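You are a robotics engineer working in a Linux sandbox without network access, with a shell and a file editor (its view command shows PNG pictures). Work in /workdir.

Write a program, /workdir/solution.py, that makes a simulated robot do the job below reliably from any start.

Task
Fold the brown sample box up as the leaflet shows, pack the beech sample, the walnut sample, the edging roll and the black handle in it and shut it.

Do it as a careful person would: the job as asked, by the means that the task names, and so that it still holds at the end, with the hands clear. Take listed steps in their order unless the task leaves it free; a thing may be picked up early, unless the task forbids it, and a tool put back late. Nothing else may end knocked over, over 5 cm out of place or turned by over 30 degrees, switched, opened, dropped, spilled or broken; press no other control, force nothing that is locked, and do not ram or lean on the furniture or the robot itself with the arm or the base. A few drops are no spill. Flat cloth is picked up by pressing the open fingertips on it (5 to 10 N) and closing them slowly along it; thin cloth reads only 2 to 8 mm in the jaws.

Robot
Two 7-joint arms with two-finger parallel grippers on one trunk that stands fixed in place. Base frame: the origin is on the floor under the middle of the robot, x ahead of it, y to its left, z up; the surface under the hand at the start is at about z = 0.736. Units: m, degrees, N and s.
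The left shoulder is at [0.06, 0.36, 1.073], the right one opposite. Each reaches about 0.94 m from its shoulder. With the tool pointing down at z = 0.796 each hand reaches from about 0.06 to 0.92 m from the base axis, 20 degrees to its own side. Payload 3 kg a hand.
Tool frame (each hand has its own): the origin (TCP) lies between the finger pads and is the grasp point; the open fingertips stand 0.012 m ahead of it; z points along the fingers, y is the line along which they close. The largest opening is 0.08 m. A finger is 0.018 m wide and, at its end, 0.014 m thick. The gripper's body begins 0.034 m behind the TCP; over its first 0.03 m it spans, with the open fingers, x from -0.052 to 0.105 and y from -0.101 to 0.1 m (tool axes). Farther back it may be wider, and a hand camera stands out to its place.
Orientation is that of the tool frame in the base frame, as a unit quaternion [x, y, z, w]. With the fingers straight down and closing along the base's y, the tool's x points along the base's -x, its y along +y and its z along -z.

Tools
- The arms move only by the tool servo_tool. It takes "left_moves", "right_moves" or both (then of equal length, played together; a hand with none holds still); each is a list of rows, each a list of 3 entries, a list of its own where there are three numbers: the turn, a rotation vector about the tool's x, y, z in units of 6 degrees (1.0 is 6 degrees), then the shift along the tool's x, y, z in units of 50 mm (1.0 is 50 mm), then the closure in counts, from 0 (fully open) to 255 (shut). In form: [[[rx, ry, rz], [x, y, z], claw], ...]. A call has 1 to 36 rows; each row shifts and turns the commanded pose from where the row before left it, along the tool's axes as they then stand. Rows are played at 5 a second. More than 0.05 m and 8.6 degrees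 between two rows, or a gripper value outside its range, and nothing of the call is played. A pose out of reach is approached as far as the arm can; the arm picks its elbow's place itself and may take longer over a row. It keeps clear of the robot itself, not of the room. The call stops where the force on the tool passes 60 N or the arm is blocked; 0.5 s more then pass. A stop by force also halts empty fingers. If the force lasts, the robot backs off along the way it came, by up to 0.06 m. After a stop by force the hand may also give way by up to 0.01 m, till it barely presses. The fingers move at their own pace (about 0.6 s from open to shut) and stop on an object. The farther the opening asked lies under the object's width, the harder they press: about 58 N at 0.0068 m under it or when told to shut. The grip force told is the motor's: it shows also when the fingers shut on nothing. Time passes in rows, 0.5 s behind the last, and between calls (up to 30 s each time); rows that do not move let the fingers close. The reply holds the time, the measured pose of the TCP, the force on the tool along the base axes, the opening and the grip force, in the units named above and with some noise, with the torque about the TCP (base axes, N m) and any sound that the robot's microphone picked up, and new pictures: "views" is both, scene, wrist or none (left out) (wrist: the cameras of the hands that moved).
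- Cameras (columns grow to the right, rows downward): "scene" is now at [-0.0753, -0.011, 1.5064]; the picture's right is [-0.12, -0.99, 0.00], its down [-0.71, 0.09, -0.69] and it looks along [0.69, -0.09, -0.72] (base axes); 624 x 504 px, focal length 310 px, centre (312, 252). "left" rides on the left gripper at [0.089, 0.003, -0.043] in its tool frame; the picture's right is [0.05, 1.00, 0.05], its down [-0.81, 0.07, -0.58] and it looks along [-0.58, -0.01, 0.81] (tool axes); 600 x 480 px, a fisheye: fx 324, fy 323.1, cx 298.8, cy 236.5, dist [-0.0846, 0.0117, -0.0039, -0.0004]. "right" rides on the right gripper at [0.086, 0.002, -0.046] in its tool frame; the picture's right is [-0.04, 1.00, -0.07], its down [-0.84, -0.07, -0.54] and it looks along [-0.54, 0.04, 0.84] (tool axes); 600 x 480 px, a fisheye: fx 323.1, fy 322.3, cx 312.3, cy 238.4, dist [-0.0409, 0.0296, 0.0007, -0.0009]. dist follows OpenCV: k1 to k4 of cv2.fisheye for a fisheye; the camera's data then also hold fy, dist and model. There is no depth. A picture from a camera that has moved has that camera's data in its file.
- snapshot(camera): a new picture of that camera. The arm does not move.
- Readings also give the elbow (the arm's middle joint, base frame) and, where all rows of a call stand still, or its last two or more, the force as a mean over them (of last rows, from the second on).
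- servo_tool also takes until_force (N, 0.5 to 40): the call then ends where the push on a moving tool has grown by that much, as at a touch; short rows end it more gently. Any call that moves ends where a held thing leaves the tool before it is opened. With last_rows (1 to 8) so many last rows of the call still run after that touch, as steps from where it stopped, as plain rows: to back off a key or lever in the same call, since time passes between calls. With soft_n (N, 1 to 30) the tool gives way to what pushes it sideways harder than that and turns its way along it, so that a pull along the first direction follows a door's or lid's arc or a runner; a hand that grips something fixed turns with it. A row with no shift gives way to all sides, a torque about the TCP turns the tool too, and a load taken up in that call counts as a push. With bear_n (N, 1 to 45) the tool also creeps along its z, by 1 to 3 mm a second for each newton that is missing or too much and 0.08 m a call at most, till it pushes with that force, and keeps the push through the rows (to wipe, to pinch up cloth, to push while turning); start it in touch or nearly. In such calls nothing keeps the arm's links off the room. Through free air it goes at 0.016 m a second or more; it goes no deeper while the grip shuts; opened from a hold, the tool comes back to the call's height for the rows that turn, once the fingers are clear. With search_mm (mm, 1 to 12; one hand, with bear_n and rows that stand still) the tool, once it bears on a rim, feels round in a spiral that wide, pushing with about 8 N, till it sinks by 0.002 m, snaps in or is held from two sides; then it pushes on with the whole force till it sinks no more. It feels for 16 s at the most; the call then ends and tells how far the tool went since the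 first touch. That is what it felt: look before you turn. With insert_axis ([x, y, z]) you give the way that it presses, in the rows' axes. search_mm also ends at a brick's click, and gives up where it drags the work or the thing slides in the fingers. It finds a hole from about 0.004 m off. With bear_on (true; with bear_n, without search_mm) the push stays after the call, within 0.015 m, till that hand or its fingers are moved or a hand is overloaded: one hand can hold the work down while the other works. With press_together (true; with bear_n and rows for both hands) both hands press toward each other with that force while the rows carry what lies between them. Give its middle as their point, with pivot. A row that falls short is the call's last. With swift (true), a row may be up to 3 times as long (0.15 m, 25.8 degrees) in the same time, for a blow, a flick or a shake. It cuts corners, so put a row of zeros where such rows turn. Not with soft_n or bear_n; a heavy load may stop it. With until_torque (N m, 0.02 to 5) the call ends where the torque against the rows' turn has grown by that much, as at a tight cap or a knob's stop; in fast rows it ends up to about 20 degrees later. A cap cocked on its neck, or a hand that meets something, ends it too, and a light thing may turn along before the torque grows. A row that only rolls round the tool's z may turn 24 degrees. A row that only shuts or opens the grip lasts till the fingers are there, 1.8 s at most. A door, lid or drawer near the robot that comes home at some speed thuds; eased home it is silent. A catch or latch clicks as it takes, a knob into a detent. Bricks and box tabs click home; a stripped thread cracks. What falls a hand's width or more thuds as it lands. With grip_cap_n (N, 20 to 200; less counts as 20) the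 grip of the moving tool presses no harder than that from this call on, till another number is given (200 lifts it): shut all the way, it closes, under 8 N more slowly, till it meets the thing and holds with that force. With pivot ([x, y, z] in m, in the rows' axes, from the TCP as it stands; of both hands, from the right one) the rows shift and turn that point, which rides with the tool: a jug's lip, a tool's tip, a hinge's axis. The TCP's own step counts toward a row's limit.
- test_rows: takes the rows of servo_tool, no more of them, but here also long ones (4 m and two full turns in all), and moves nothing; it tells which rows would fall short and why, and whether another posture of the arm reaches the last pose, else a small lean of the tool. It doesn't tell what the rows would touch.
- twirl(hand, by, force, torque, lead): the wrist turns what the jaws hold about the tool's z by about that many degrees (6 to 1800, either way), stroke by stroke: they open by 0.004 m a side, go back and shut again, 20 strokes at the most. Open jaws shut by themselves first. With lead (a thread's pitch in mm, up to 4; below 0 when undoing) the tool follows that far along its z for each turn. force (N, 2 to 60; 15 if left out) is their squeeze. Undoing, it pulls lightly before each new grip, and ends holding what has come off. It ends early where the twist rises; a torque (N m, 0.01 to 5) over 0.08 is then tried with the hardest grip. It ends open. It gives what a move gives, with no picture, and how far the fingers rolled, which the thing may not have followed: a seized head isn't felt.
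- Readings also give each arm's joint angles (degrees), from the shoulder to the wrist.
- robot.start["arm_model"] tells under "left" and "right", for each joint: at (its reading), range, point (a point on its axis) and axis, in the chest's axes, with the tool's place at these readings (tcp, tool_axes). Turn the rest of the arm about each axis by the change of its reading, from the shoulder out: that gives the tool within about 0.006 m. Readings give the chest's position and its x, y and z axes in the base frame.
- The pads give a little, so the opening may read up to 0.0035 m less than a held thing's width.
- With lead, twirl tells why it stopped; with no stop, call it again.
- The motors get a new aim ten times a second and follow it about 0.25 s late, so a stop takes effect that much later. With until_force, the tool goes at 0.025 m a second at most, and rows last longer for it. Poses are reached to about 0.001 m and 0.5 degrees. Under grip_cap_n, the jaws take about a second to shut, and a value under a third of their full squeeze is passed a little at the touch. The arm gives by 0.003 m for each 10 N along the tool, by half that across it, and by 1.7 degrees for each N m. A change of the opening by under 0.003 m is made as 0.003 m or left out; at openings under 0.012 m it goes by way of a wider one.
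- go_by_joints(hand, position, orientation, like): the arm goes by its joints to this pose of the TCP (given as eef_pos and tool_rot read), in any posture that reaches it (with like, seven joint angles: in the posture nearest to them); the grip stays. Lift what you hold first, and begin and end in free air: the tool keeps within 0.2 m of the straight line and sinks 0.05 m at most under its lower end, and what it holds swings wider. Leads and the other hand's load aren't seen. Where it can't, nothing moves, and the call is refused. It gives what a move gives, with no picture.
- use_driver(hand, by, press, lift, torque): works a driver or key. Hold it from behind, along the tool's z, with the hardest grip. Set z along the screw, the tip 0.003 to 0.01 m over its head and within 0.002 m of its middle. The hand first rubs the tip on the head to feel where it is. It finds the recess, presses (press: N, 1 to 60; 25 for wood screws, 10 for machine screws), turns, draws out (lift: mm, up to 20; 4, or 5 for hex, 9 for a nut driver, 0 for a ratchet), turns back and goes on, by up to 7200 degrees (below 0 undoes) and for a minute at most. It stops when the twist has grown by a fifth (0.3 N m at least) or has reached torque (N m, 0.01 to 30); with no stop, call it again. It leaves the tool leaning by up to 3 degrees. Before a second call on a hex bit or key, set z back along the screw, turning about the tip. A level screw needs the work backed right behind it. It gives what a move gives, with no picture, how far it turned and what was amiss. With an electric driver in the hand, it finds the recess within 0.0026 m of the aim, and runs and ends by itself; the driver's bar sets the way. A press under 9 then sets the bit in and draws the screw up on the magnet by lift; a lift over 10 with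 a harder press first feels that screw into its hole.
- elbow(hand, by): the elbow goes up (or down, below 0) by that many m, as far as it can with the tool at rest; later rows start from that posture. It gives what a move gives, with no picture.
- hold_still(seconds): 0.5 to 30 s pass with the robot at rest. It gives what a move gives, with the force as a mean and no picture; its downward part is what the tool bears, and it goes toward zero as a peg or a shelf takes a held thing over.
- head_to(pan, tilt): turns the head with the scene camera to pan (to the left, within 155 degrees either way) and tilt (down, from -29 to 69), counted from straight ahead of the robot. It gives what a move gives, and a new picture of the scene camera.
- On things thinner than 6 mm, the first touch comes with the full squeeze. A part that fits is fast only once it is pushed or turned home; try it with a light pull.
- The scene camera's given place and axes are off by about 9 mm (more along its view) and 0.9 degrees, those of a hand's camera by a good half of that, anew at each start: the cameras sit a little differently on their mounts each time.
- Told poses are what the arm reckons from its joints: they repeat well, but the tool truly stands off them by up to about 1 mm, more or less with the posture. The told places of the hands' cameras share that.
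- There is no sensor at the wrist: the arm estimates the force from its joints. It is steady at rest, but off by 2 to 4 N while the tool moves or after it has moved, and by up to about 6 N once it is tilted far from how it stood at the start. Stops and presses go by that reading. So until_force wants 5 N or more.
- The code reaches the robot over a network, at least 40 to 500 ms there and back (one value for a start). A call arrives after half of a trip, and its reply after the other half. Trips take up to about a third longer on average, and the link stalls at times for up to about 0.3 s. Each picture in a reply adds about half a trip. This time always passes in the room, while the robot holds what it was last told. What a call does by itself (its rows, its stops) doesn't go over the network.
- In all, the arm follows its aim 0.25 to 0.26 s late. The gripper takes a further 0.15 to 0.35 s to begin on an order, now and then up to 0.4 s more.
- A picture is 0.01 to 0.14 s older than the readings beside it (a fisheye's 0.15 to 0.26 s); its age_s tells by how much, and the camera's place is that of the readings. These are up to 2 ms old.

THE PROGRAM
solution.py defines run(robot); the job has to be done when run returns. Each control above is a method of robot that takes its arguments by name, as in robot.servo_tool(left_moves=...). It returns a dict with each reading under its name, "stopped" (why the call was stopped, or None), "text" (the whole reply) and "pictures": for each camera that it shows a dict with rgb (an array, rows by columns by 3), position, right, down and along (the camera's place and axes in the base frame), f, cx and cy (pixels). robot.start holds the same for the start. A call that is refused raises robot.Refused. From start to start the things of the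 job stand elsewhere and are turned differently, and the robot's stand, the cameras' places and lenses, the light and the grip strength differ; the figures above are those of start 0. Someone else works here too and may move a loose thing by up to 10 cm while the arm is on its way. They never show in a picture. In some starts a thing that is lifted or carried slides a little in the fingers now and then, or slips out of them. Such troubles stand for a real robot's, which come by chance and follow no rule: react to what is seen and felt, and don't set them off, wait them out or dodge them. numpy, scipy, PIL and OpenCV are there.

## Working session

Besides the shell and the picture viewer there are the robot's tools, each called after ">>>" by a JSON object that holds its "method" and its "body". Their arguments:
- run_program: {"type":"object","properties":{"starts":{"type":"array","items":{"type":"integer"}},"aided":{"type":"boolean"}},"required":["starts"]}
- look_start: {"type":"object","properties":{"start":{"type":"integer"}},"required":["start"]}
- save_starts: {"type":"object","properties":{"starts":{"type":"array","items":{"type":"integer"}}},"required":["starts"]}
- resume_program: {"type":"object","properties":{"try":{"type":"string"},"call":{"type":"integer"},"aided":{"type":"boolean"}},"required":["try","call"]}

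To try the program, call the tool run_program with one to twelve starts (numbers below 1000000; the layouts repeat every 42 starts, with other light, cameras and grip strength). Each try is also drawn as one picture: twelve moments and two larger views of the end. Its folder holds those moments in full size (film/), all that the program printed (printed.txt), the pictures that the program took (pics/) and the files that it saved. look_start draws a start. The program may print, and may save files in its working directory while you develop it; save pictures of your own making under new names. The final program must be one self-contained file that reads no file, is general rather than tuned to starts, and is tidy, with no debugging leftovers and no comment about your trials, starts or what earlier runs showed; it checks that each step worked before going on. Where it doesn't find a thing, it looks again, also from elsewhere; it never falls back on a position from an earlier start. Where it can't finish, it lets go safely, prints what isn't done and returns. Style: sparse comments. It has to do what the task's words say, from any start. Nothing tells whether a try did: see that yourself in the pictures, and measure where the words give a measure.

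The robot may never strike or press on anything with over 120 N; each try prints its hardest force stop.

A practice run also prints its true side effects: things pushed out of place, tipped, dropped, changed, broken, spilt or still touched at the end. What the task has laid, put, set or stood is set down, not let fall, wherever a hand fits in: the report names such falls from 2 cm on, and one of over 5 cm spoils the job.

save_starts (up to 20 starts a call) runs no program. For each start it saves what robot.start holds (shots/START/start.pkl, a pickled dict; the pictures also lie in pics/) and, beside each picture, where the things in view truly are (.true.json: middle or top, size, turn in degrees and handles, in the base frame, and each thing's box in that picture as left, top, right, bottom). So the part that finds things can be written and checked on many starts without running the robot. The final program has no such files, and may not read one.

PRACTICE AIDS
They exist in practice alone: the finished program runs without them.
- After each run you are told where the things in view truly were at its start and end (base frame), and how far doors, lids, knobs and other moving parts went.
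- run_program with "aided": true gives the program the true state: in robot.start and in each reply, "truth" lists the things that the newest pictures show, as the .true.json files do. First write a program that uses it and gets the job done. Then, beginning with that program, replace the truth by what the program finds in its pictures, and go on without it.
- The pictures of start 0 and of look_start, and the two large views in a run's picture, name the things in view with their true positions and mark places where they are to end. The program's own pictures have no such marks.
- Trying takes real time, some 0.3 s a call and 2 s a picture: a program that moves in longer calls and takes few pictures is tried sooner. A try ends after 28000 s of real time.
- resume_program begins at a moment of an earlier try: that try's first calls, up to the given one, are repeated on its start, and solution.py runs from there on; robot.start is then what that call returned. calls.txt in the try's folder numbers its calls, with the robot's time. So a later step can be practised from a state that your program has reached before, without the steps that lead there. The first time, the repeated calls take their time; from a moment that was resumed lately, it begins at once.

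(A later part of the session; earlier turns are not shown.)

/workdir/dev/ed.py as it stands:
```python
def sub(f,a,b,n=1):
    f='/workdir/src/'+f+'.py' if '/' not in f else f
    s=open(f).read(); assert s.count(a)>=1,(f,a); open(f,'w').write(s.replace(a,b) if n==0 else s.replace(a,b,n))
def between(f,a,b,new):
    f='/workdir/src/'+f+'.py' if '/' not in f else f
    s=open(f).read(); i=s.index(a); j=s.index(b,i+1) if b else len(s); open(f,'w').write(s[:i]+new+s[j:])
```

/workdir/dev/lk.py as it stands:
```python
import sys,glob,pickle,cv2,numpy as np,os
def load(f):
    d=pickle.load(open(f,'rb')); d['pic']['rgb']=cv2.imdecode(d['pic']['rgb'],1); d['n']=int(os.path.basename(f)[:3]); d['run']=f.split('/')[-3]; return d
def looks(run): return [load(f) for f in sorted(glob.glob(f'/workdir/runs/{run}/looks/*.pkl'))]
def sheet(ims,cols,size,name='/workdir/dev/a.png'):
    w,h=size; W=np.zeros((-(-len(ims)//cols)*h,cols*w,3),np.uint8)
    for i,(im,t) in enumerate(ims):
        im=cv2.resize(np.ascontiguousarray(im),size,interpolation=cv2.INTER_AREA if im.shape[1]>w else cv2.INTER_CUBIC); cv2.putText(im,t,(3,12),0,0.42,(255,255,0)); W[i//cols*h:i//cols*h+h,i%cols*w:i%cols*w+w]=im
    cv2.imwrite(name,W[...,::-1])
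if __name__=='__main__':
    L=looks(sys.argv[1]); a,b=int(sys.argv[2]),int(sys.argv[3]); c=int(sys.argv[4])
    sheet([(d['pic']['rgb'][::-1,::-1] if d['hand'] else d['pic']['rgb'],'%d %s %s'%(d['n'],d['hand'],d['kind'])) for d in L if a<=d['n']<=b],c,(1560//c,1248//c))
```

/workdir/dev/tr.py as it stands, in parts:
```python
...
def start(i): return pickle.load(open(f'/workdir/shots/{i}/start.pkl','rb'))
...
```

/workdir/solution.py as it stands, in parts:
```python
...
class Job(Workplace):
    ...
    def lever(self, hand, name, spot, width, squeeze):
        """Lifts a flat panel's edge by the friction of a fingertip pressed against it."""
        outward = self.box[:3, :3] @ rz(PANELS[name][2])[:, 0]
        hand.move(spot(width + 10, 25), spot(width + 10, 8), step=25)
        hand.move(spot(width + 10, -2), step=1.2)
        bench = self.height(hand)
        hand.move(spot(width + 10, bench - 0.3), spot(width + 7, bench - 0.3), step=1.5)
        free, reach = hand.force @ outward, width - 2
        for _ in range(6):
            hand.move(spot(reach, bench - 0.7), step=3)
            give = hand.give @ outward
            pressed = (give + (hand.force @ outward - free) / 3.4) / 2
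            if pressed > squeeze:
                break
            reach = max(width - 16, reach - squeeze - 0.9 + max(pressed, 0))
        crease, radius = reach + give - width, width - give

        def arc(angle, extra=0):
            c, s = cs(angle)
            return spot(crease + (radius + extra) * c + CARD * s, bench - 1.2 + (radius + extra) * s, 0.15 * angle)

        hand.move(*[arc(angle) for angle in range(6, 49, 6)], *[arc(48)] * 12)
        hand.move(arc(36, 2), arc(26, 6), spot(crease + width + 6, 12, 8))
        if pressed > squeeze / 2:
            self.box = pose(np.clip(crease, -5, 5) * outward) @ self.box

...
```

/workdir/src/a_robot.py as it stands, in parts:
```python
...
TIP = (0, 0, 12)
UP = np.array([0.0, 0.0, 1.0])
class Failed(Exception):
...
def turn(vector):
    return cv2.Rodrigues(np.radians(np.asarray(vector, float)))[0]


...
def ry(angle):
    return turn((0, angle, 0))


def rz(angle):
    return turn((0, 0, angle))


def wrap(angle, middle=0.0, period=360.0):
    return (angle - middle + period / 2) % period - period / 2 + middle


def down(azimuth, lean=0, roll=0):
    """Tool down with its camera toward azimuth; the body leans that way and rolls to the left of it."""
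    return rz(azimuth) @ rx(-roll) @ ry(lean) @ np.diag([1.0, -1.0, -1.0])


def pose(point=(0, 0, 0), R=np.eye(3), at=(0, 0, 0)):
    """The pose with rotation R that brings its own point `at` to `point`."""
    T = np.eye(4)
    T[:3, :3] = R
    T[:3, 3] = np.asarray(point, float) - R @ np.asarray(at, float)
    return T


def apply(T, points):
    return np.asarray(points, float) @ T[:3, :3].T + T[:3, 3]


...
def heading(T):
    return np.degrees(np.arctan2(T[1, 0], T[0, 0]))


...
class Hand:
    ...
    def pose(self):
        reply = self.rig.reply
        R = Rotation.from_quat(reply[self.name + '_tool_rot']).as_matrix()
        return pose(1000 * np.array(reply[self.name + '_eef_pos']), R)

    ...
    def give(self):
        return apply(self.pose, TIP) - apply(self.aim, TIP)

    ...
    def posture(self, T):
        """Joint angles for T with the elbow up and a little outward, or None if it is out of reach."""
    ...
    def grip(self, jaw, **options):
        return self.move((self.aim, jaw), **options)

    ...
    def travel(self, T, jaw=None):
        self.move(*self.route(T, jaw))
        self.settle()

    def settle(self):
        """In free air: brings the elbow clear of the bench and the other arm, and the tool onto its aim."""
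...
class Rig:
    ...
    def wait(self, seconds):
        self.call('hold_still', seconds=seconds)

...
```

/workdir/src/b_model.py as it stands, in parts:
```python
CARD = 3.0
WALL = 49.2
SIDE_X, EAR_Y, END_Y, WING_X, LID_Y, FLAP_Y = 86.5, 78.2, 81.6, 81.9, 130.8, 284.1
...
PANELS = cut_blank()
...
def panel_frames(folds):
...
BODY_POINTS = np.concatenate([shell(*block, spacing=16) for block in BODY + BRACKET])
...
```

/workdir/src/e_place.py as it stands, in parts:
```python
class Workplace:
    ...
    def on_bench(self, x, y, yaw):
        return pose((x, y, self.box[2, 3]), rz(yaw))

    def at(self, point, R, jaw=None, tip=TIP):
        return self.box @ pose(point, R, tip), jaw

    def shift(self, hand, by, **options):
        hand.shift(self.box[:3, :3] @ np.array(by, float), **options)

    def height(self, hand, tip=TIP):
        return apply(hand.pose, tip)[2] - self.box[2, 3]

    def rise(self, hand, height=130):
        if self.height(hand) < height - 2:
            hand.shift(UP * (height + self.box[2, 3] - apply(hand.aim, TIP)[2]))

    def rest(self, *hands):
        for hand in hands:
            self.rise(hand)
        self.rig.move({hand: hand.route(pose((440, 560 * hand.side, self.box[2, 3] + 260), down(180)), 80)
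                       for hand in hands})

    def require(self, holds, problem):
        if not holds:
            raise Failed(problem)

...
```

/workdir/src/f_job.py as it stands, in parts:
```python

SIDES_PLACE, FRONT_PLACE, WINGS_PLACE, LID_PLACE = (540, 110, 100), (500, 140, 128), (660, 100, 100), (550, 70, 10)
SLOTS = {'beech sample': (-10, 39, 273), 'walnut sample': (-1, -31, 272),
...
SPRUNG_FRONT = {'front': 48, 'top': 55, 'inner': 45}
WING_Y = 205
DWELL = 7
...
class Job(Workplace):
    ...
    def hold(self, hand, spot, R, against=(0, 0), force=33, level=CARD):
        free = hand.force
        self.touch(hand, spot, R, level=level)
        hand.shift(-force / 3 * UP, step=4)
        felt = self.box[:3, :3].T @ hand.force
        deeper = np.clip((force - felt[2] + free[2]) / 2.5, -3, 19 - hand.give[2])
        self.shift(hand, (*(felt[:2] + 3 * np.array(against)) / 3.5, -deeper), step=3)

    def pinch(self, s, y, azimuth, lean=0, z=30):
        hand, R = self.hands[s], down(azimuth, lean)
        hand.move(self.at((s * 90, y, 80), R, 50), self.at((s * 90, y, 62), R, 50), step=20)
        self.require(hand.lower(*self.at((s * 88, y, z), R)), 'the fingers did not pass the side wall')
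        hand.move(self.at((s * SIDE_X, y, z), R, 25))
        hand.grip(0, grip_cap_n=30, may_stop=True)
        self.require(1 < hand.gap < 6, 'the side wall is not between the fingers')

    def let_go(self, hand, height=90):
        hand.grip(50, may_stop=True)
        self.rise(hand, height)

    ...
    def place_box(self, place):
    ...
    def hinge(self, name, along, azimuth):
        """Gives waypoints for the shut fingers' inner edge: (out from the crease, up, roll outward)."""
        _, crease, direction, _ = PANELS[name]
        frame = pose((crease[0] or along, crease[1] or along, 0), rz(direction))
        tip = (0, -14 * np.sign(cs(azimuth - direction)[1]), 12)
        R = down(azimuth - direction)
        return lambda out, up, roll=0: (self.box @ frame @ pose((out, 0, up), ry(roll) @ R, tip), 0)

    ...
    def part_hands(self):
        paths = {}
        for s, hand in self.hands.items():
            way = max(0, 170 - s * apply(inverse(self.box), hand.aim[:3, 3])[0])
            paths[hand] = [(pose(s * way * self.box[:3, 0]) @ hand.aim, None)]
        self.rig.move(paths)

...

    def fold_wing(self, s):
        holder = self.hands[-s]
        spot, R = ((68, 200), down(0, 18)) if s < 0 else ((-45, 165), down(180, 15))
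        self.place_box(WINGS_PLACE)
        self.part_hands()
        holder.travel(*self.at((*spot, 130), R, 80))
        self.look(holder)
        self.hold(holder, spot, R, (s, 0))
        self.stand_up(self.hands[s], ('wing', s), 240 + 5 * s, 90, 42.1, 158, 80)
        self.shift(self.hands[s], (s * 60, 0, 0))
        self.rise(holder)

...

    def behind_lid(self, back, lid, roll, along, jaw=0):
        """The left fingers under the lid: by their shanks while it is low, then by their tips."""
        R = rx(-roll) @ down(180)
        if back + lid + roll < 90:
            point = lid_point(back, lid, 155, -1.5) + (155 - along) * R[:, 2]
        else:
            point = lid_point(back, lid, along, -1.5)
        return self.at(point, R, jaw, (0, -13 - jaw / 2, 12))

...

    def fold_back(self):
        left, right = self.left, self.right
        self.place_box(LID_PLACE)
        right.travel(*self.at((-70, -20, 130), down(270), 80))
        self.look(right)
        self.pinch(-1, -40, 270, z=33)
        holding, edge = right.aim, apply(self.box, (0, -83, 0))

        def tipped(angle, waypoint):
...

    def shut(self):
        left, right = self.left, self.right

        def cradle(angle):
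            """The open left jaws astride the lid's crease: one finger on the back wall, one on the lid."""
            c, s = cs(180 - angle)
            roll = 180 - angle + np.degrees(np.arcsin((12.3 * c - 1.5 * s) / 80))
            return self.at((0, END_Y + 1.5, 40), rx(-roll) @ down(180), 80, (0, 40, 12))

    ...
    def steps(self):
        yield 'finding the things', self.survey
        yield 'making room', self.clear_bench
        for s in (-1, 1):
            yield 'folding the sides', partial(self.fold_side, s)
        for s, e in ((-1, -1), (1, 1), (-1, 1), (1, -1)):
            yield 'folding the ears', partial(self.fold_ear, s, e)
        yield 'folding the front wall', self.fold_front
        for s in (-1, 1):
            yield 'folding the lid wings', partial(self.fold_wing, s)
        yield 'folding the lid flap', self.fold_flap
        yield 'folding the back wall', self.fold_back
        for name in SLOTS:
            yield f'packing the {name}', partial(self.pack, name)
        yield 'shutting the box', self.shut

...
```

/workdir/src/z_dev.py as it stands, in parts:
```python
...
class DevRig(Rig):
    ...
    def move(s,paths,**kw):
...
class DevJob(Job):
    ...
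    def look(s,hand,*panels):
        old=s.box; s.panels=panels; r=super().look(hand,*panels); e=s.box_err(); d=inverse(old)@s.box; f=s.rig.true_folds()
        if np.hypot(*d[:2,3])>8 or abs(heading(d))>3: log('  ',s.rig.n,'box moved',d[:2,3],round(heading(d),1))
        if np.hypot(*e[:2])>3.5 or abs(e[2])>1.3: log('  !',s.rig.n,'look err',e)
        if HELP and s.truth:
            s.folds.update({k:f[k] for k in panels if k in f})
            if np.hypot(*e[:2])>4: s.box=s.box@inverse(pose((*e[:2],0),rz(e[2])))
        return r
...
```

```bash
cd /workdir && dev/x <<'E'
def run(robot):
    np.set_printoptions(precision=1,suppress=True)
    job=Job(robot); h=job.left; h.jaw=0
    T=h.pose; yaw=heading(T)-90
    job.box=pose((0,0,0),rz(yaw)); sp=job.hinge(('wing',1),245,90); d=T[:3,3]-sp(52.1,110)[0][:3,3]; job.box=pose(d,rz(yaw))
    for along,lean,depth in ((205,0,-2),(245,0,-2),(245,-8,-2),(205,-8,-2),(190,0,-2)):
        def spot(out,up): return job.at((WING_X+out,along,up),down(90,lean),0,(9*np.sign(lean),-14,12))
        h.move(spot(56,25)); h.settle(); h.move(spot(56,8)); h.move(spot(56,-2),step=1.2,may_stop=True); b=job.height(h,(9*np.sign(lean),0,12)); o=''
        for k in range(40):
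            o+='X' if h.move(spot(50+12*(k%2),b+depth),step=3,may_stop=True) else '.'
        print(along,lean,depth,o,round(b,1),h.joints)
E
```

```text
(no output)
```

>>> {"method": "resume_program", "body": {"try": "082_start191", "call": 450}}

```text
start 191: the program ran to its end; ended at 1071 s after 215 calls; force stops 31, the hardest at 76 N; side effects: sb box lid is still touched; picture: runs/083_start191/film.png
truly, at the start (base frame, m): brown sample box middle [0.71, 0.0, 0.74], turned -14.0 degrees; beech sample middle [0.53, -0.37, 0.748], turned 174.0 degrees; brown sample box inside top [0.711, 0.001, 0.742], turned -14.0 degrees; walnut sample middle [0.707, -0.428, 0.748], turned 120.0 degrees; edging roll middle [0.775, -0.347, 0.749], turned 97.0 degrees; black handle middle [0.628, -0.273, 0.744], turned 62.0 degrees; brown sample box inner wall middle [0.67, -0.157, 0.74], turned to 0.0 degrees (shut 90.0, open 0.0); brown sample box left side middle [0.603, 0.028, 0.74], turned to 0.0 degrees (shut 90.0, open 0.0); aerial coupler middle [0.572, -0.65, 0.757], turned -92.0 degrees; brown sample box left front ear middle [0.576, -0.077, 0.74], turned to -0.0 degrees (shut 90.0, open 0.0); brown sample box wall top middle [0.677, -0.13, 0.74], turned to -0.0 degrees (shut 90.0, open 0.0); brown sample box left back ear middle [0.629, 0.13, 0.74], turned to 0.0 degrees (shut 90.0, open 0.0); large grommet cover middle [0.641, -0.665, 0.756], turned -92.0 degrees; brown sample box front wall middle [0.684, -0.103, 0.74], turned to -0.0 degrees (shut 90.0, open 0.0); large grommet middle [0.726, -0.668, 0.753], turned -92.0 degrees; brown sample box left lid wing middle [0.665, 0.229, 0.74], turned to 0.0 degrees (shut 90.0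, open 0.0)
truly, at the end (base frame, m): brown sample box middle [0.666, 0.101, 0.74], turned 100.0 degrees; beech sample middle [0.53, -0.37, 0.748], turned 174.0 degrees; brown sample box inside top [0.664, 0.1, 0.742], turned 100.0 degrees; walnut sample middle [0.481, -0.155, 0.748], turned 180.0 degrees; edging roll middle [0.775, -0.347, 0.749], turned 97.0 degrees; black handle middle [0.628, -0.273, 0.744], turned 62.0 degrees; brown sample box lid middle [0.462, 0.063, 0.74], turned to 0.0 degrees (shut 90.0, open 0.0); brown sample box left lid wing middle [0.474, -0.017, 0.759], turned to 91.9 degrees (shut 90.0, open 0.0); brown sample box right lid wing middle [0.441, 0.162, 0.741], turned to 1.3 degrees (shut 90.0, open 0.0); brown sample box back wall middle [0.561, 0.082, 0.74], turned to -0.0 degrees (shut 90.0, open 0.0); brown sample box left back ear middle [0.6, 0.029, 0.764], turned to 90.3 degrees (shut 90.0, open 0.0); brown sample box right back ear middle [0.579, 0.145, 0.765], turned to 90.6 degrees (shut 90.0, open 0.0); brown sample box lid flap middle [0.367, 0.046, 0.74], turned to 0.1 degrees (shut 90.0, open 0.0); brown sample box left side middle [0.681, 0.016, 0.765], turned to 91.5 degrees (shut 90.0, open 0.0); brown sample box right side middle [0.65, 0.186, 0.765], turned to 90.0 degrees (shut 90.0, open 0.0); brown sample box inner wall middle [0.739, 0.114, 0.765], turned to 88.9 degrees (shut 90.0, open 0.0)
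truly, parts that move: brown sample box inner wall turns from 90 (shut) to 0 (open) degrees: 0 at the start, 0 to 109.8 on the way, 88.9 at the end; brown sample box left side turns from 90 (shut) to 0 (open) degrees: 0 at the start, 0 to 155.1 on the way, 91.5 at the end; brown sample box left front ear turns from 90 (shut) to 0 (open) degrees: -0 at the start, -60.1 to 147.5 on the way, 89.6 at the end; brown sample box wall top turns from 90 (shut) to 0 (open) degrees: -0 at the start, -0 to 97.5 on the way, 90.3 at the end; brown sample box left back ear turns from 90 (shut) to 0 (open) degrees: 0 at the start, -60.1 to 153.5 on the way, 90.3 at the end; brown sample box front wall turns from 90 (shut) to 0 (open) degrees: -0 at the start, -0 to 90.8 on the way, 89.4 at the end; brown sample box left lid wing turns from 90 (shut) to 0 (open) degrees: 0 at the start, 0 to 155.4 on the way, 91.9 at the end; brown sample box back wall turns from 90 (shut) to 0 (open) degrees: -0 at the start, -0.3 to 0.3 on the way, -0 at the end
205 0 -2 ..X...X...X.X.....................X...X. 1.3 [ 10.9  22.8   5.  152.3 -21.3   5.3  46.4]
245 0 -2 X...X.X...X.X.X.X...X.X.X.X.......X.X.X. 1.2 [ 17.9  20.6   1.2 158.1 -19.5   1.3  48.2]
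245 -8 -2 ....X...X...........X................... 1.1 [  5.1  20.3  15.1 156.2  -6.7  10.9  35.9]
205 -8 -2 ................................X....... 1.2 [  3.3  22.6  14.  150.1  -7.3  14.9  33.3]
190 0 -2 ....X.....X.X.X...................X...X. 1.2 [ 13.7  23.3   3.3 150.6 -12.2   6.2  38.5]
```

```bash
cd /workdir && cat runs/083*/printed.txt
```

```text
205 0 -2 ..X...X...X.X.....................X...X. 1.3 [ 10.9  22.8   5.  152.3 -21.3   5.3  46.4]
245 0 -2 X...X.X...X.X.X.X...X.X.X.X.......X.X.X. 1.2 [ 17.9  20.6   1.2 158.1 -19.5   1.3  48.2]
245 -8 -2 ....X...X...........X................... 1.1 [  5.1  20.3  15.1 156.2  -6.7  10.9  35.9]
205 -8 -2 ................................X....... 1.2 [  3.3  22.6  14.  150.1  -7.3  14.9  33.3]
190 0 -2 ....X.....X.X.X...................X...X. 1.2 [ 13.7  23.3   3.3 150.6 -12.2   6.2  38.5]
```

```bash
cd /workdir && python3 - <<'E'
import sys; sys.path.insert(0,'dev')
from ed import *
f='f_job'
sub(f,"spot(width + 10, bench - 0.3), spot(width + 7, bench - 0.3)","spot(width + 10, bench), spot(width + 7, bench)")
sub(f,"spot(reach, bench - 0.7)","spot(reach, bench - 0.3)")
E
dev/final; python3 -m pyflakes solution.py 2>&1 | head; ls runs | head -8; ls runs/00[1-4]*/pics | head -40
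```

```text
1616 solution.py
python3.13: No module named pyflakes
004_start0
005_start0
006_start0
007_start0
008_start0
009_start0
010_start0
011_start0
000_left.json
000_left.png
000_right.json
000_right.png
000_scene.json
000_scene.png
002_left.json
002_left.png
004_left.json
004_left.png
007_left.json
007_left.png
009_left.json
009_left.png
012_right.json
012_right.png
013_scene.json
013_scene.png
014_left.json
014_left.png
016_right.json
016_right.png
018_right.json
018_right.png
019_scene.json
019_scene.png
```

```bash
cd /workdir && python3 - <<'E'
from PIL import Image
fs=['002_left','004_left','007_left','009_left']
W=Image.new('RGB',(1500,1200))
for i,f in enumerate(fs): W.paste(Image.open(f'runs/004_start0/pics/{f}.png').resize((750,600),Image.LANCZOS),(i%2*750,i//2*600))
W.save('dev/a.png')
E
```

```text
(no output)
```

View /workdir/dev/a.png

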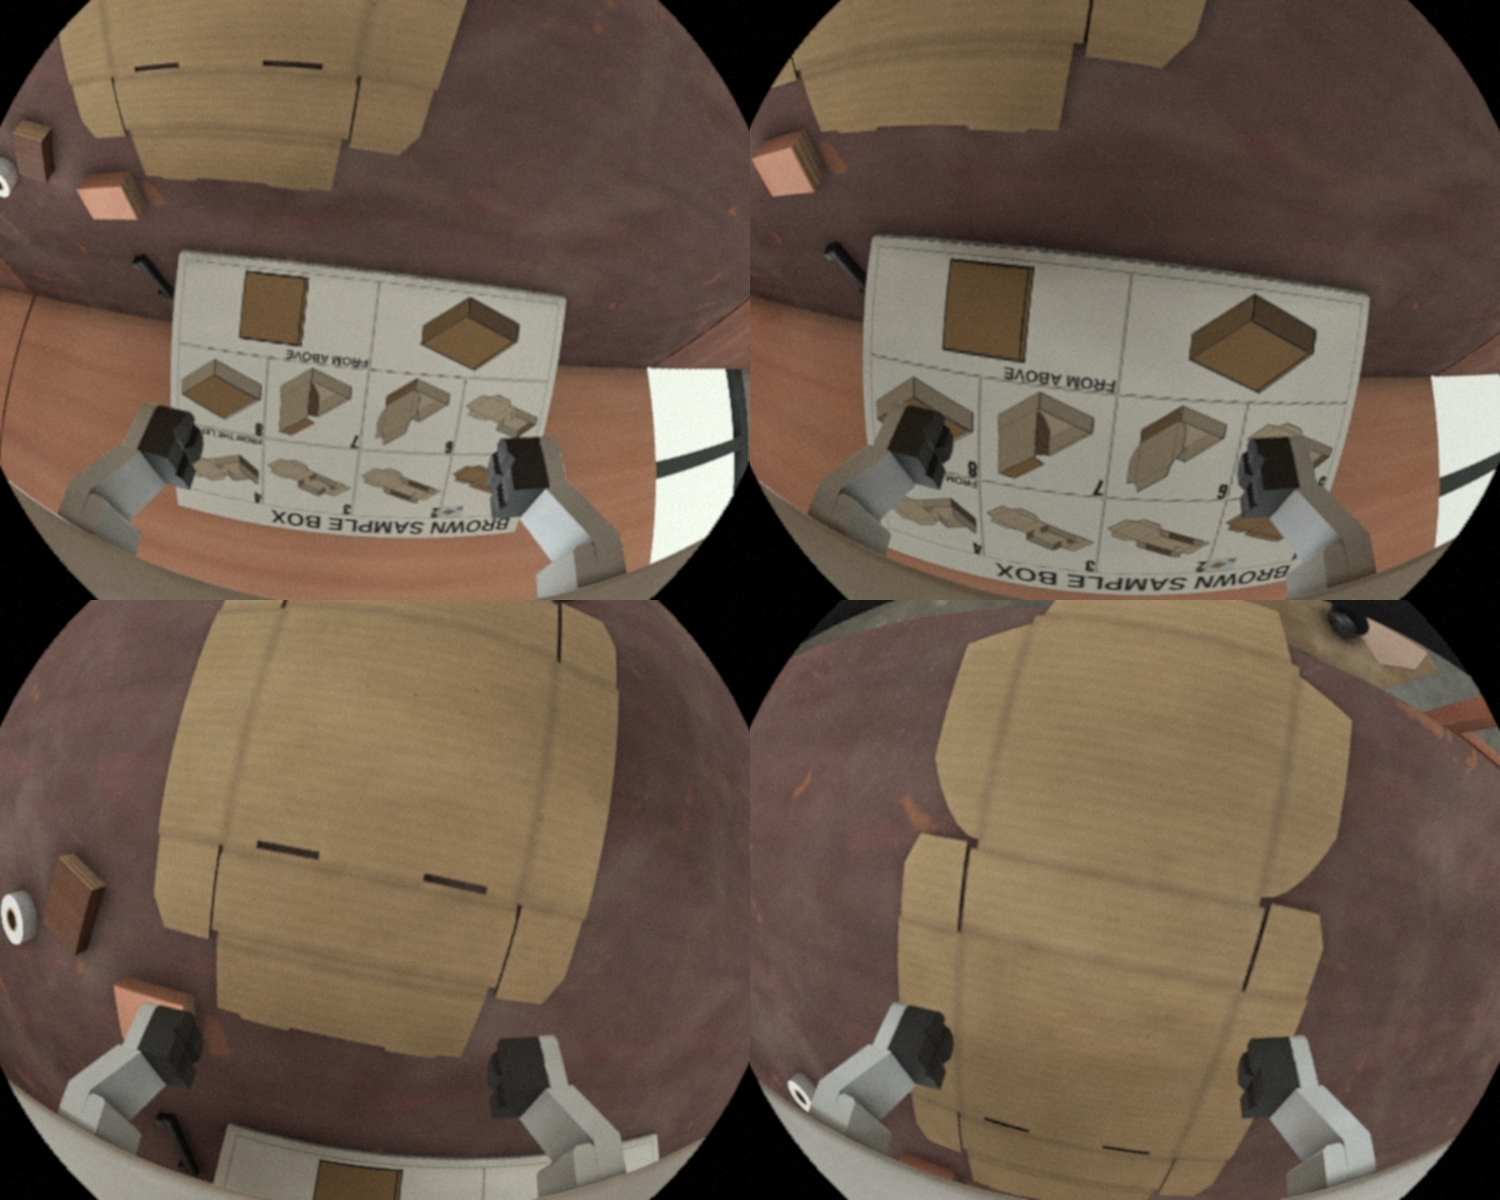

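```bash
cd /workdir && cp solution.py dev/solution_083_wings_first.py && cp -r src dev/src_v083 && python3 - <<'E'
from PIL import Image
Image.open('runs/004_start0/pics/004_left.png').crop((90,305,480,480)).rotate(180).resize((1170,525),Image.LANCZOS).save('dev/a.png')
import pickle,numpy as np
S=pickle.load(open('dev/stands.pkl','rb')); v=np.array([S[k] for k in S]); print(v.min(0),v.max(0)); print(v[np.argsort(v[:,0])][:6].round())
E
grep -n "left.move(\*map(self.lid_swing, range(90, 24" -A12 src/f_job.py
```

```text
[781.68781267   9.89638362 -10.41701536] [918.90232117 338.18240989  12.41162532]
[[782. 244.   6.]
 [788. 303.  -6.]
 [791. 337.   6.]
 [799. 239.  12.]
 [800. 313.   2.]
 [806. 176.   7.]]
372:        left.move(*map(self.lid_swing, range(90, 24, -5)))
373-        left.move(self.at((0, 340, 120), rx(-45) @ down(180)), self.at((0, 380, 130), down(180)))
374-        self.let_go(right, 130)
375-        self.folds['back'] = 42
376-        right.move(self.at((0, 10, 130), down(270), 80))
377-        self.look(right, 'back')
378-        self.require(self.folds['back'] > 28, 'the back wall does not stay up')
379-
380-    # Packing
381-
382-    def obstacles(self, name):
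383-        blocks = [self.stand] + [item for other, item in self.items.items() if other != name]
384-        if self.folds['front'] > 45:
```

View /workdir/dev/a.png

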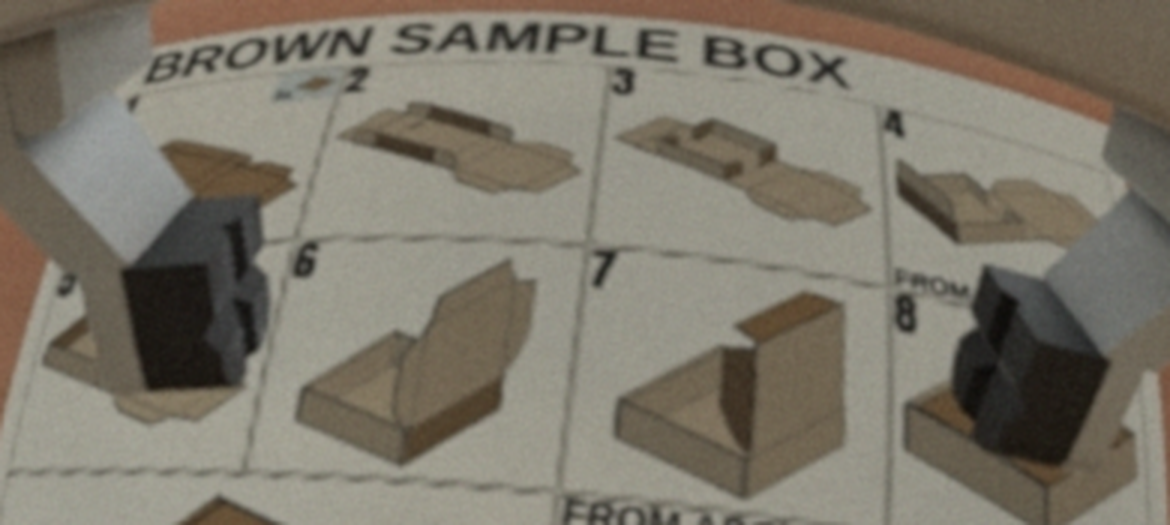

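```bash
cd /workdir && cat > dev/v18.py <<'E'
import sys; sys.path.insert(0,'/workdir/dev')
from v15 import *
np.set_printoptions(precision=0,suppress=True)
class R: start=pickle.load(open('/workdir/shots/0/start.pkl','rb'))
j=Job(R); j.folds['back']=43
def F(name,along):
    parent,crease,direction,_=PANELS[name]
    return j.box@panel_frames(j.folds)[parent]@pose((crease[0] or along,crease[1] or along,CARD/2),rz(direction)),direction
if __name__=='__main__':
  for place in ((650,100,90),):
    j.box=j.on_bench(*place)
    for az,lean in ((90,15),(90,30),(270,-15),(270,-30)):
        for s in (1,-1):
            f,d=F(('wing',s),228); o=[]
            for roll,u,v in ((45,14,14),(-25,-8,18),(75,-20,0)):
                T=f@pose((u,0,v),ry(roll)@down(az-d,lean),TIP); q=j.hands[s].posture(T); o+=[q,round(apply(T,BODY_POINTS)[:,2].min()-736),round(wrap(heading(T),j.hands[s].mid_azimuth))]
            print(az,lean,s,*o)
  for place in (LID_PLACE,(650,100,90)):
    j.box=j.on_bench(*place); f,d=F('flap',0)
    for az,lean in ((180,0),(0,0),(0,30),(0,45)):
        o=[]
        for roll,u,v in ((45,14,14),(-22,-8,18)):
            T=f@pose((u,0,v),ry(roll)@down(az-d,lean),TIP); o+=[j.left.posture(T),round(apply(T,BODY_POINTS)[:,2].min()-736)]
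        print(place,az,lean,*o)
E
python3 dev/v18.py
```

```text
90 15 1 [-13.  16.  20. 138.  51.  55. -11.] 79 192 [  7.  25.  22. 119. -18.  74.  28.] 110 173 [-16.  22.  20. 144.  85.  62. -32.] 33 198
90 15 -1 [  0.  26.  31. 128.  60.  40.   1.] 79 168 [ 17.  47.  34.  87. -21.  90.  45.] 110 187 [ -1.  31.  32. 131. 107.  46. -33.] 33 162
90 30 1 [ -7.   9.  19. 146.  64.  39. -16.] 88 202 [  8.  16.  21. 131. -24.  56.  31.] 120 167 [ -9.  14.  20. 150. 103.  50. -37.] 42 214
90 30 -1 [  7.  21.  31. 133.  70.  23.  -2.] 88 158 [ 16.  37.  34. 102. -28.  73.  48.] 120 193 [  6.  26.  32. 132. 128.  33. -43.] 42 146
270 -15 1 [ -13.   16.   20.  138.   51.   55. -191.] 79 12 [   7.   25.   22.  119.  -18.   74. -152.] 101 -7 None 33 18
270 -15 -1 [   0.   26.   31.  128.   60.   40. -179.] 79 348 [  17.   47.   34.   87.  -21.   90. -135.] 101 367 None 33 342
270 -30 1 [  -7.    9.   19.  146.   64.   39. -196.] 88 22 [   8.   16.   21.  131.  -24.   56. -149.] 120 -13 None 42 34
270 -30 -1 [   7.   21.   31.  133.   70.   23. -182.] 88 338 [  16.   37.   34.  102.  -28.   73. -132.] 120 373 None 42 326
(550, 70, 10) 180 0 [-13.   0.  21. 146.   3.  33.  15.] 202 [  9.  30.  22. 116. -51.  96.  69.] 75
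(550, 70, 10) 0 0 [ -13.    0.   21.  146.    3.   33. -165.] 202 [   9.   30.   22.  116.  -51.   96. -111.] 75
(550, 70, 10) 0 30 [ -17.   16.   22.  123.    4.   71. -167.] 153 [   4.   44.   23.   94.  -34.  115. -113.] 68
(550, 70, 10) 0 45 [ -17.   27.   22.  110.    3.   88. -166.] 123 [   0.   50.   23.   83.  -25.  123. -110.] 63
(650, 100, 90) 180 0 None 202 [  4.  41.  23.  98.  13. 103. 116.] 75
(650, 100, 90) 0 0 [ 16.  -2.  20. 149.  -1.  31. -53.] 202 [  4.  41.  23.  98.  13. 103. -64.] 75
(650, 100, 90) 0 30 [  15.   -3.   19.  153.   68.   26. -118.] 153 [ -6.  33.  22. 115.  35.  88. -72.] 68
(650, 100, 90) 0 45 [   8.   -2.   19.  152.   87.   39. -140.] 123 [ -9.  29.  22. 123.  48.  82. -78.] 63
```

```bash
cd /workdir && python3 - <<'E'
import sys; sys.path.insert(0,'dev')
from ed import *
f='f_job'
sub(f,"(660, 100, 100), (550, 70, 10)","(640, 100, 90), (550, 70, 10)")
sub(f,"WING_Y = 205","WING_Y = 238")
s=open('src/f_job.py').read()
keep=s[s.index("    def behind_lid("):s.index("    def fold_back(")]
between(f,"    def fold_wing(self, s):","    # Packing",'''    def straddle(self, name, angle, jaw, radius=20, aside=0, **folds):
        """The jaws either side of a wing or the flap folded to `angle`, their tips at `radius` from its crease."""
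        _, (x, y), direction, _ = PANELS[name]
        lid = self.box @ panel_frames({**self.folds, **folds})['lid']
        crease = lid @ pose((x, y or WING_Y, CARD / 2), rz(direction) @ ry(90 - angle))
        return crease @ pose((aside, 0, radius), down(90) if y else down(90 - direction, 20), TIP), jaw

    def look_at_lid(self, hand, *changed):
        self.rise(hand, 230)
        hand.travel(*self.at((40 * hand.side, 140, 230), down(90 - 90 * hand.side), 80))
        self.look(hand, 'back', *changed)

    def fold_back(self):
        """Tips the box to get a left finger under the lid's edge, then swings the back wall up with the lid."""
        left, right = self.left, self.right
        self.place_box(WINGS_PLACE)
        right.travel(*self.at((-70, 0, 130), down(90), 80))
        self.look(right)
        self.pinch(-1, -50, 90, z=33)
        holding, edge = right.aim, apply(self.box, (0, -83, 0))

        def tipped(angle, waypoint):
            return pose(edge, turn(angle * self.box[:3, 0]), edge) @ waypoint[0], waypoint[1]

        def under(angle, back, lid, radius=14, aside=-12):
            return tipped(angle, self.straddle(('wing', 1), 25, 60, radius, aside, back=back, lid=lid))

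        left.travel(*self.at((190, 200, 170), down(90), 60))
        right.move(*[tipped(angle, (holding, None)) for angle in range(4, 29, 4)])
        left.move(under(28, -14, 0, 70, 0), under(28, -14, 0, 14, 0), under(28, -3, 0), step=15)
        shares = np.linspace(0, 1, 9)[1:]
        self.rig.move({right: [tipped(28 - 28 * u, (holding, None)) for u in shares],
                       left: [under(28 - 28 * u, 43 * u - 3, 12 * u) for u in shares]}, step=5)
        self.require(right.give[2] < 8, 'the box slid in the fingers')
        right.shift(-3 * UP)
        left.move(*[under(0, back, 14) for back in range(45, 91, 5)])
        self.rig.wait(DWELL)
        self.folds['back'] = 42
        left.move(*[under(0, back, 0) for back in range(90, 35, -6)], under(0, 36, 0, 80))
        self.let_go(right, 130)
        self.shift(right, (-130, 0, 0))
        self.look_at_lid(left)
        self.require(self.folds['back'] > 28, 'the back wall does not stay up')

    def turn_up(self, hand, name, top):
        """Takes a wing or the flap loosely between the jaws and turns it about its crease."""
        slot, first = partial(self.straddle, name), max(35, self.folds[name])
        hand.travel(*slot(first, 80, 110))
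        hand.move(slot(first, 80, 50), slot(first, 80, 18), step=12)
        hand.grip(8)
        hand.move(*[slot(angle, 8, 22) for angle in np.linspace(first, top, 16)])
        self.rig.wait(DWELL)
        self.folds[name] = 0.55 * top
        hand.move(*[slot(angle, 8, 22) for angle in np.linspace(top, self.folds[name], 8)])
        hand.grip(34)
        hand.move(slot(self.folds[name], 34, 75), step=12)

    def fold_wing(self, s):
        hand, holder, name = self.hands[s], self.hands[-s], ('wing', s)
        over = partial(self.straddle, name, 10)
        self.place_box(WINGS_PLACE)
        self.part_hands()
        holder.travel(*self.at((-s * 170, -79, 230), down(90), 60))
        self.hold(holder, (0, -79), down(90), force=25, level=WALL + CARD)
        self.look_at_lid(hand, name)
        if self.folds[name] < 50:
            self.turn_up(hand, name, 112)
        for jaw in (19, 16):
            hand.travel(*self.straddle(name, 40, 34, 75))
            hand.move(over(34, 45), step=15)
            hand.move(over(34, 0, -6), over(34, -24, -7), step=4)
            hand.grip(jaw)
            self.rig.wait(DWELL)
            self.folds[name] = 90
            hand.grip(34, may_stop=True)
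            hand.move(over(34, 0, -6), over(34, 45), step=8)
            self.look_at_lid(hand, name)
            if self.folds[name] > 85:
                break
        self.rise(holder)
        self.require(self.folds[name] > 80, 'the wing does not stay in')

    def fold_flap(self):
        left, right = self.left, self.right
        self.place_box(LID_PLACE)
        for _ in range(3):
            right.travel(*self.at((0, 10, 130), down(270), 80))
            self.look(right, 'back', 'flap')
            if self.folds['flap'] > 45:
                return
            right.travel(*self.at((0, -130, 130), down(270, 40), 60))
            self.hold(right, (0, -79), down(270, 40), force=18, level=WALL + CARD)
            self.turn_up(left, 'flap', 112)
            self.rise(left, 260)
            self.rest(left)
            self.rise(right)
        raise Failed('the flap does not stay in')

''')
sub(f,"    def shut(self):",keep+"    def shut(self):")
sub(f,"""        yield 'folding the back wall', self.fold_back
""","")
sub(f,"""        yield 'folding the front wall', self.fold_front
""","""        yield 'folding the front wall', self.fold_front
        yield 'folding the back wall', self.fold_back
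""")
E
grep "front wall" runs/080_start1{90,91,78,86}/log.txt; dev/build "RETRY=False; UNTIL=12"
```

```text
runs/080_start190/log.txt:8 the front wall c293 t540 lock 24 top=90.3 ff32.8 grips(7, 268)
runs/080_start191/log.txt:8 the front wall c282 t514 lock 24 top=90.4 ff26.4 grips(7, 257)
runs/080_start178/log.txt:8 the front wall c292 t554 lock 24 top=89.9 ff31.9 grips(7, 267)
runs/080_start186/log.txt:8 the front wall c334 t615 lock 24 top=89.2 ff31.0 grips(6, 309)
```

>>> {"method": "resume_program", "body": {"try": "080_start190", "call": 293, "aided": true}}

```text
start 190: the program ran to its end; ended at 585 s after 31 calls; force stops 0; side effects: sb box left side is still touched; picture: runs/084_start190/film.png
truly, at the start (base frame, m): brown sample box middle [0.682, 0.057, 0.75], turned 9.0 degrees; beech sample middle [0.715, -0.166, 0.758], turned -117.0 degrees; brown sample box inside top [0.682, 0.059, 0.752], turned 9.0 degrees; walnut sample middle [0.63, -0.243, 0.758], turned -172.0 degrees; edging roll middle [0.784, -0.365, 0.758], turned 155.0 degrees; black handle middle [0.822, -0.254, 0.755], turned 66.0 degrees; brown sample box left side middle [0.572, 0.039, 0.75], turned to 0.0 degrees (shut 90.0, open 0.0); brown sample box left back ear middle [0.556, 0.144, 0.75], turned to 0.0 degrees (shut 90.0, open 0.0); brown sample box left front ear middle [0.589, -0.067, 0.75], turned to -0.0 degrees (shut 90.0, open 0.0); brown sample box left lid wing middle [0.549, 0.249, 0.75], turned to 0.0 degrees (shut 90.0, open 0.0); aerial coupler middle [0.516, -0.613, 0.767], turned -92.0 degrees; brown sample box back wall middle [0.665, 0.162, 0.75], turned to -0.0 degrees (shut 90.0, open 0.0); brown sample box inner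 wall middle [0.707, -0.103, 0.75], turned to 0.0 degrees (shut 90.0, open 0.0); brown sample box wall top middle [0.703, -0.075, 0.75], turned to -0.0 degrees (shut 90.0, open 0.0); brown sample box front wall middle [0.699, -0.048, 0.75], turned to -0.0 degrees (shut 90.0, open 0.0); large grommet cover middle [0.586, -0.627, 0.766], turned -92.0 degrees
truly, at the end (base frame, m): brown sample box middle [0.646, 0.098, 0.776], turned 90.0 degrees; beech sample middle [0.72, -0.185, 0.758], turned -90.0 degrees; brown sample box inside top [0.645, 0.098, 0.778], turned 90.0 degrees; walnut sample middle [0.63, -0.243, 0.758], turned -172.0 degrees; edging roll middle [0.784, -0.365, 0.758], turned 155.0 degrees; black handle middle [0.822, -0.254, 0.755], turned 66.0 degrees; brown sample box left front ear middle [0.728, 0.041, 0.775], turned to 89.6 degrees (shut 90.0, open 0.0); brown sample box left side middle [0.654, 0.011, 0.799], turned to 90.4 degrees (shut 90.0, open 0.0); brown sample box right lid wing middle [0.443, 0.198, 0.833], turned to 0.2 degrees (shut 90.0, open 0.0); brown sample box wall top middle [0.736, 0.098, 0.798], turned to 91.7 degrees (shut 90.0, open 0.0); brown sample box inner wall middle [0.725, 0.098, 0.777], turned to 87.5 degrees (shut 90.0, open 0.0); brown sample box front wall middle [0.731, 0.098, 0.774], turned to 89.4 degrees (shut 90.0, open 0.0); brown sample box lid middle [0.446, 0.097, 0.832], turned to -1.8 degrees (shut 90.0, open 0.0); brown sample box left back ear middle [0.579, 0.039, 0.823], turned to 91.1 degrees (shut 90.0, open 0.0); brown sample box lid flap middle [0.353, 0.097, 0.855], turned to 0.0 degrees (shut 90.0, open 0.0); brown sample box right back ear middle [0.579, 0.156, 0.823], turned to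 90.8 degrees (shut 90.0, open 0.0)
truly, parts that move: brown sample box left side turns from 90 (shut) to 0 (open) degrees: 0 at the start, 0 to 154.5 on the way, 90.4 at the end; brown sample box left back ear turns from 90 (shut) to 0 (open) degrees: 0 at the start, -58.2 to 155.2 on the way, 91.1 at the end; brown sample box left front ear turns from 90 (shut) to 0 (open) degrees: -0 at the start, -58.2 to 148.9 on the way, 89.6 at the end; brown sample box left lid wing turns from 90 (shut) to 0 (open) degrees: 0 at the start, 0 to 0 on the way, 0 at the end; brown sample box back wall turns from 90 (shut) to 0 (open) degrees: -0 at the start, -2.3 to -0 on the way, -2.3 at the end; brown sample box inner wall turns from 90 (shut) to 0 (open) degrees: 0 at the start, 0 to 108.8 on the way, 87.5 at the end; brown sample box wall top turns from 90 (shut) to 0 (open) degrees: -0 at the start, -0 to 97.9 on the way, 91.7 at the end; brown sample box front wall turns from 90 (shut) to 0 (open) degrees: -0 at the start, -0 to 90.9 on the way, 89.4 at the end
```

```bash
cd /workdir && cat runs/084*/log.txt; dev/t 84_190 305 460 | awk 'NF>2' | cut -c1-150
```

```text
resumed /workdir/runs/080_start190/ck_8.pkl
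  ! 316 right hand  row 6 (row 6: the arm is stretched; short by 0.004 m and 4.0 degrees)
  ! 318 right hand  row 1 (row 1: the arm is stretched; short by 0.004 m and 3.0 degrees)
  FAILED 318 a hand fell short of its aim
9  the back wall c322 t584
FAILED stop
real 44
314 pinch r:g2.3
316 fold_back back=-2 wing+=0 box -1 -5 26 y-0 t18 r:e -1.1 7.5 -3.3
317 fold_back lid=-2 flap=0 r:e 0.4 0.1 -0.1
318 fold_back l:e -0.9 24.2 30.0 r:e -1.1 -11.4 9.0
319 stand_back snaps t584 l:e 0.0 0.0 0.0 r:e 0.0 0.0 0.0
320 stand_back snaps t584
321 stand_back snaps t584
322 run snaps t584
323 run snaps t584
324 run snaps t584
```

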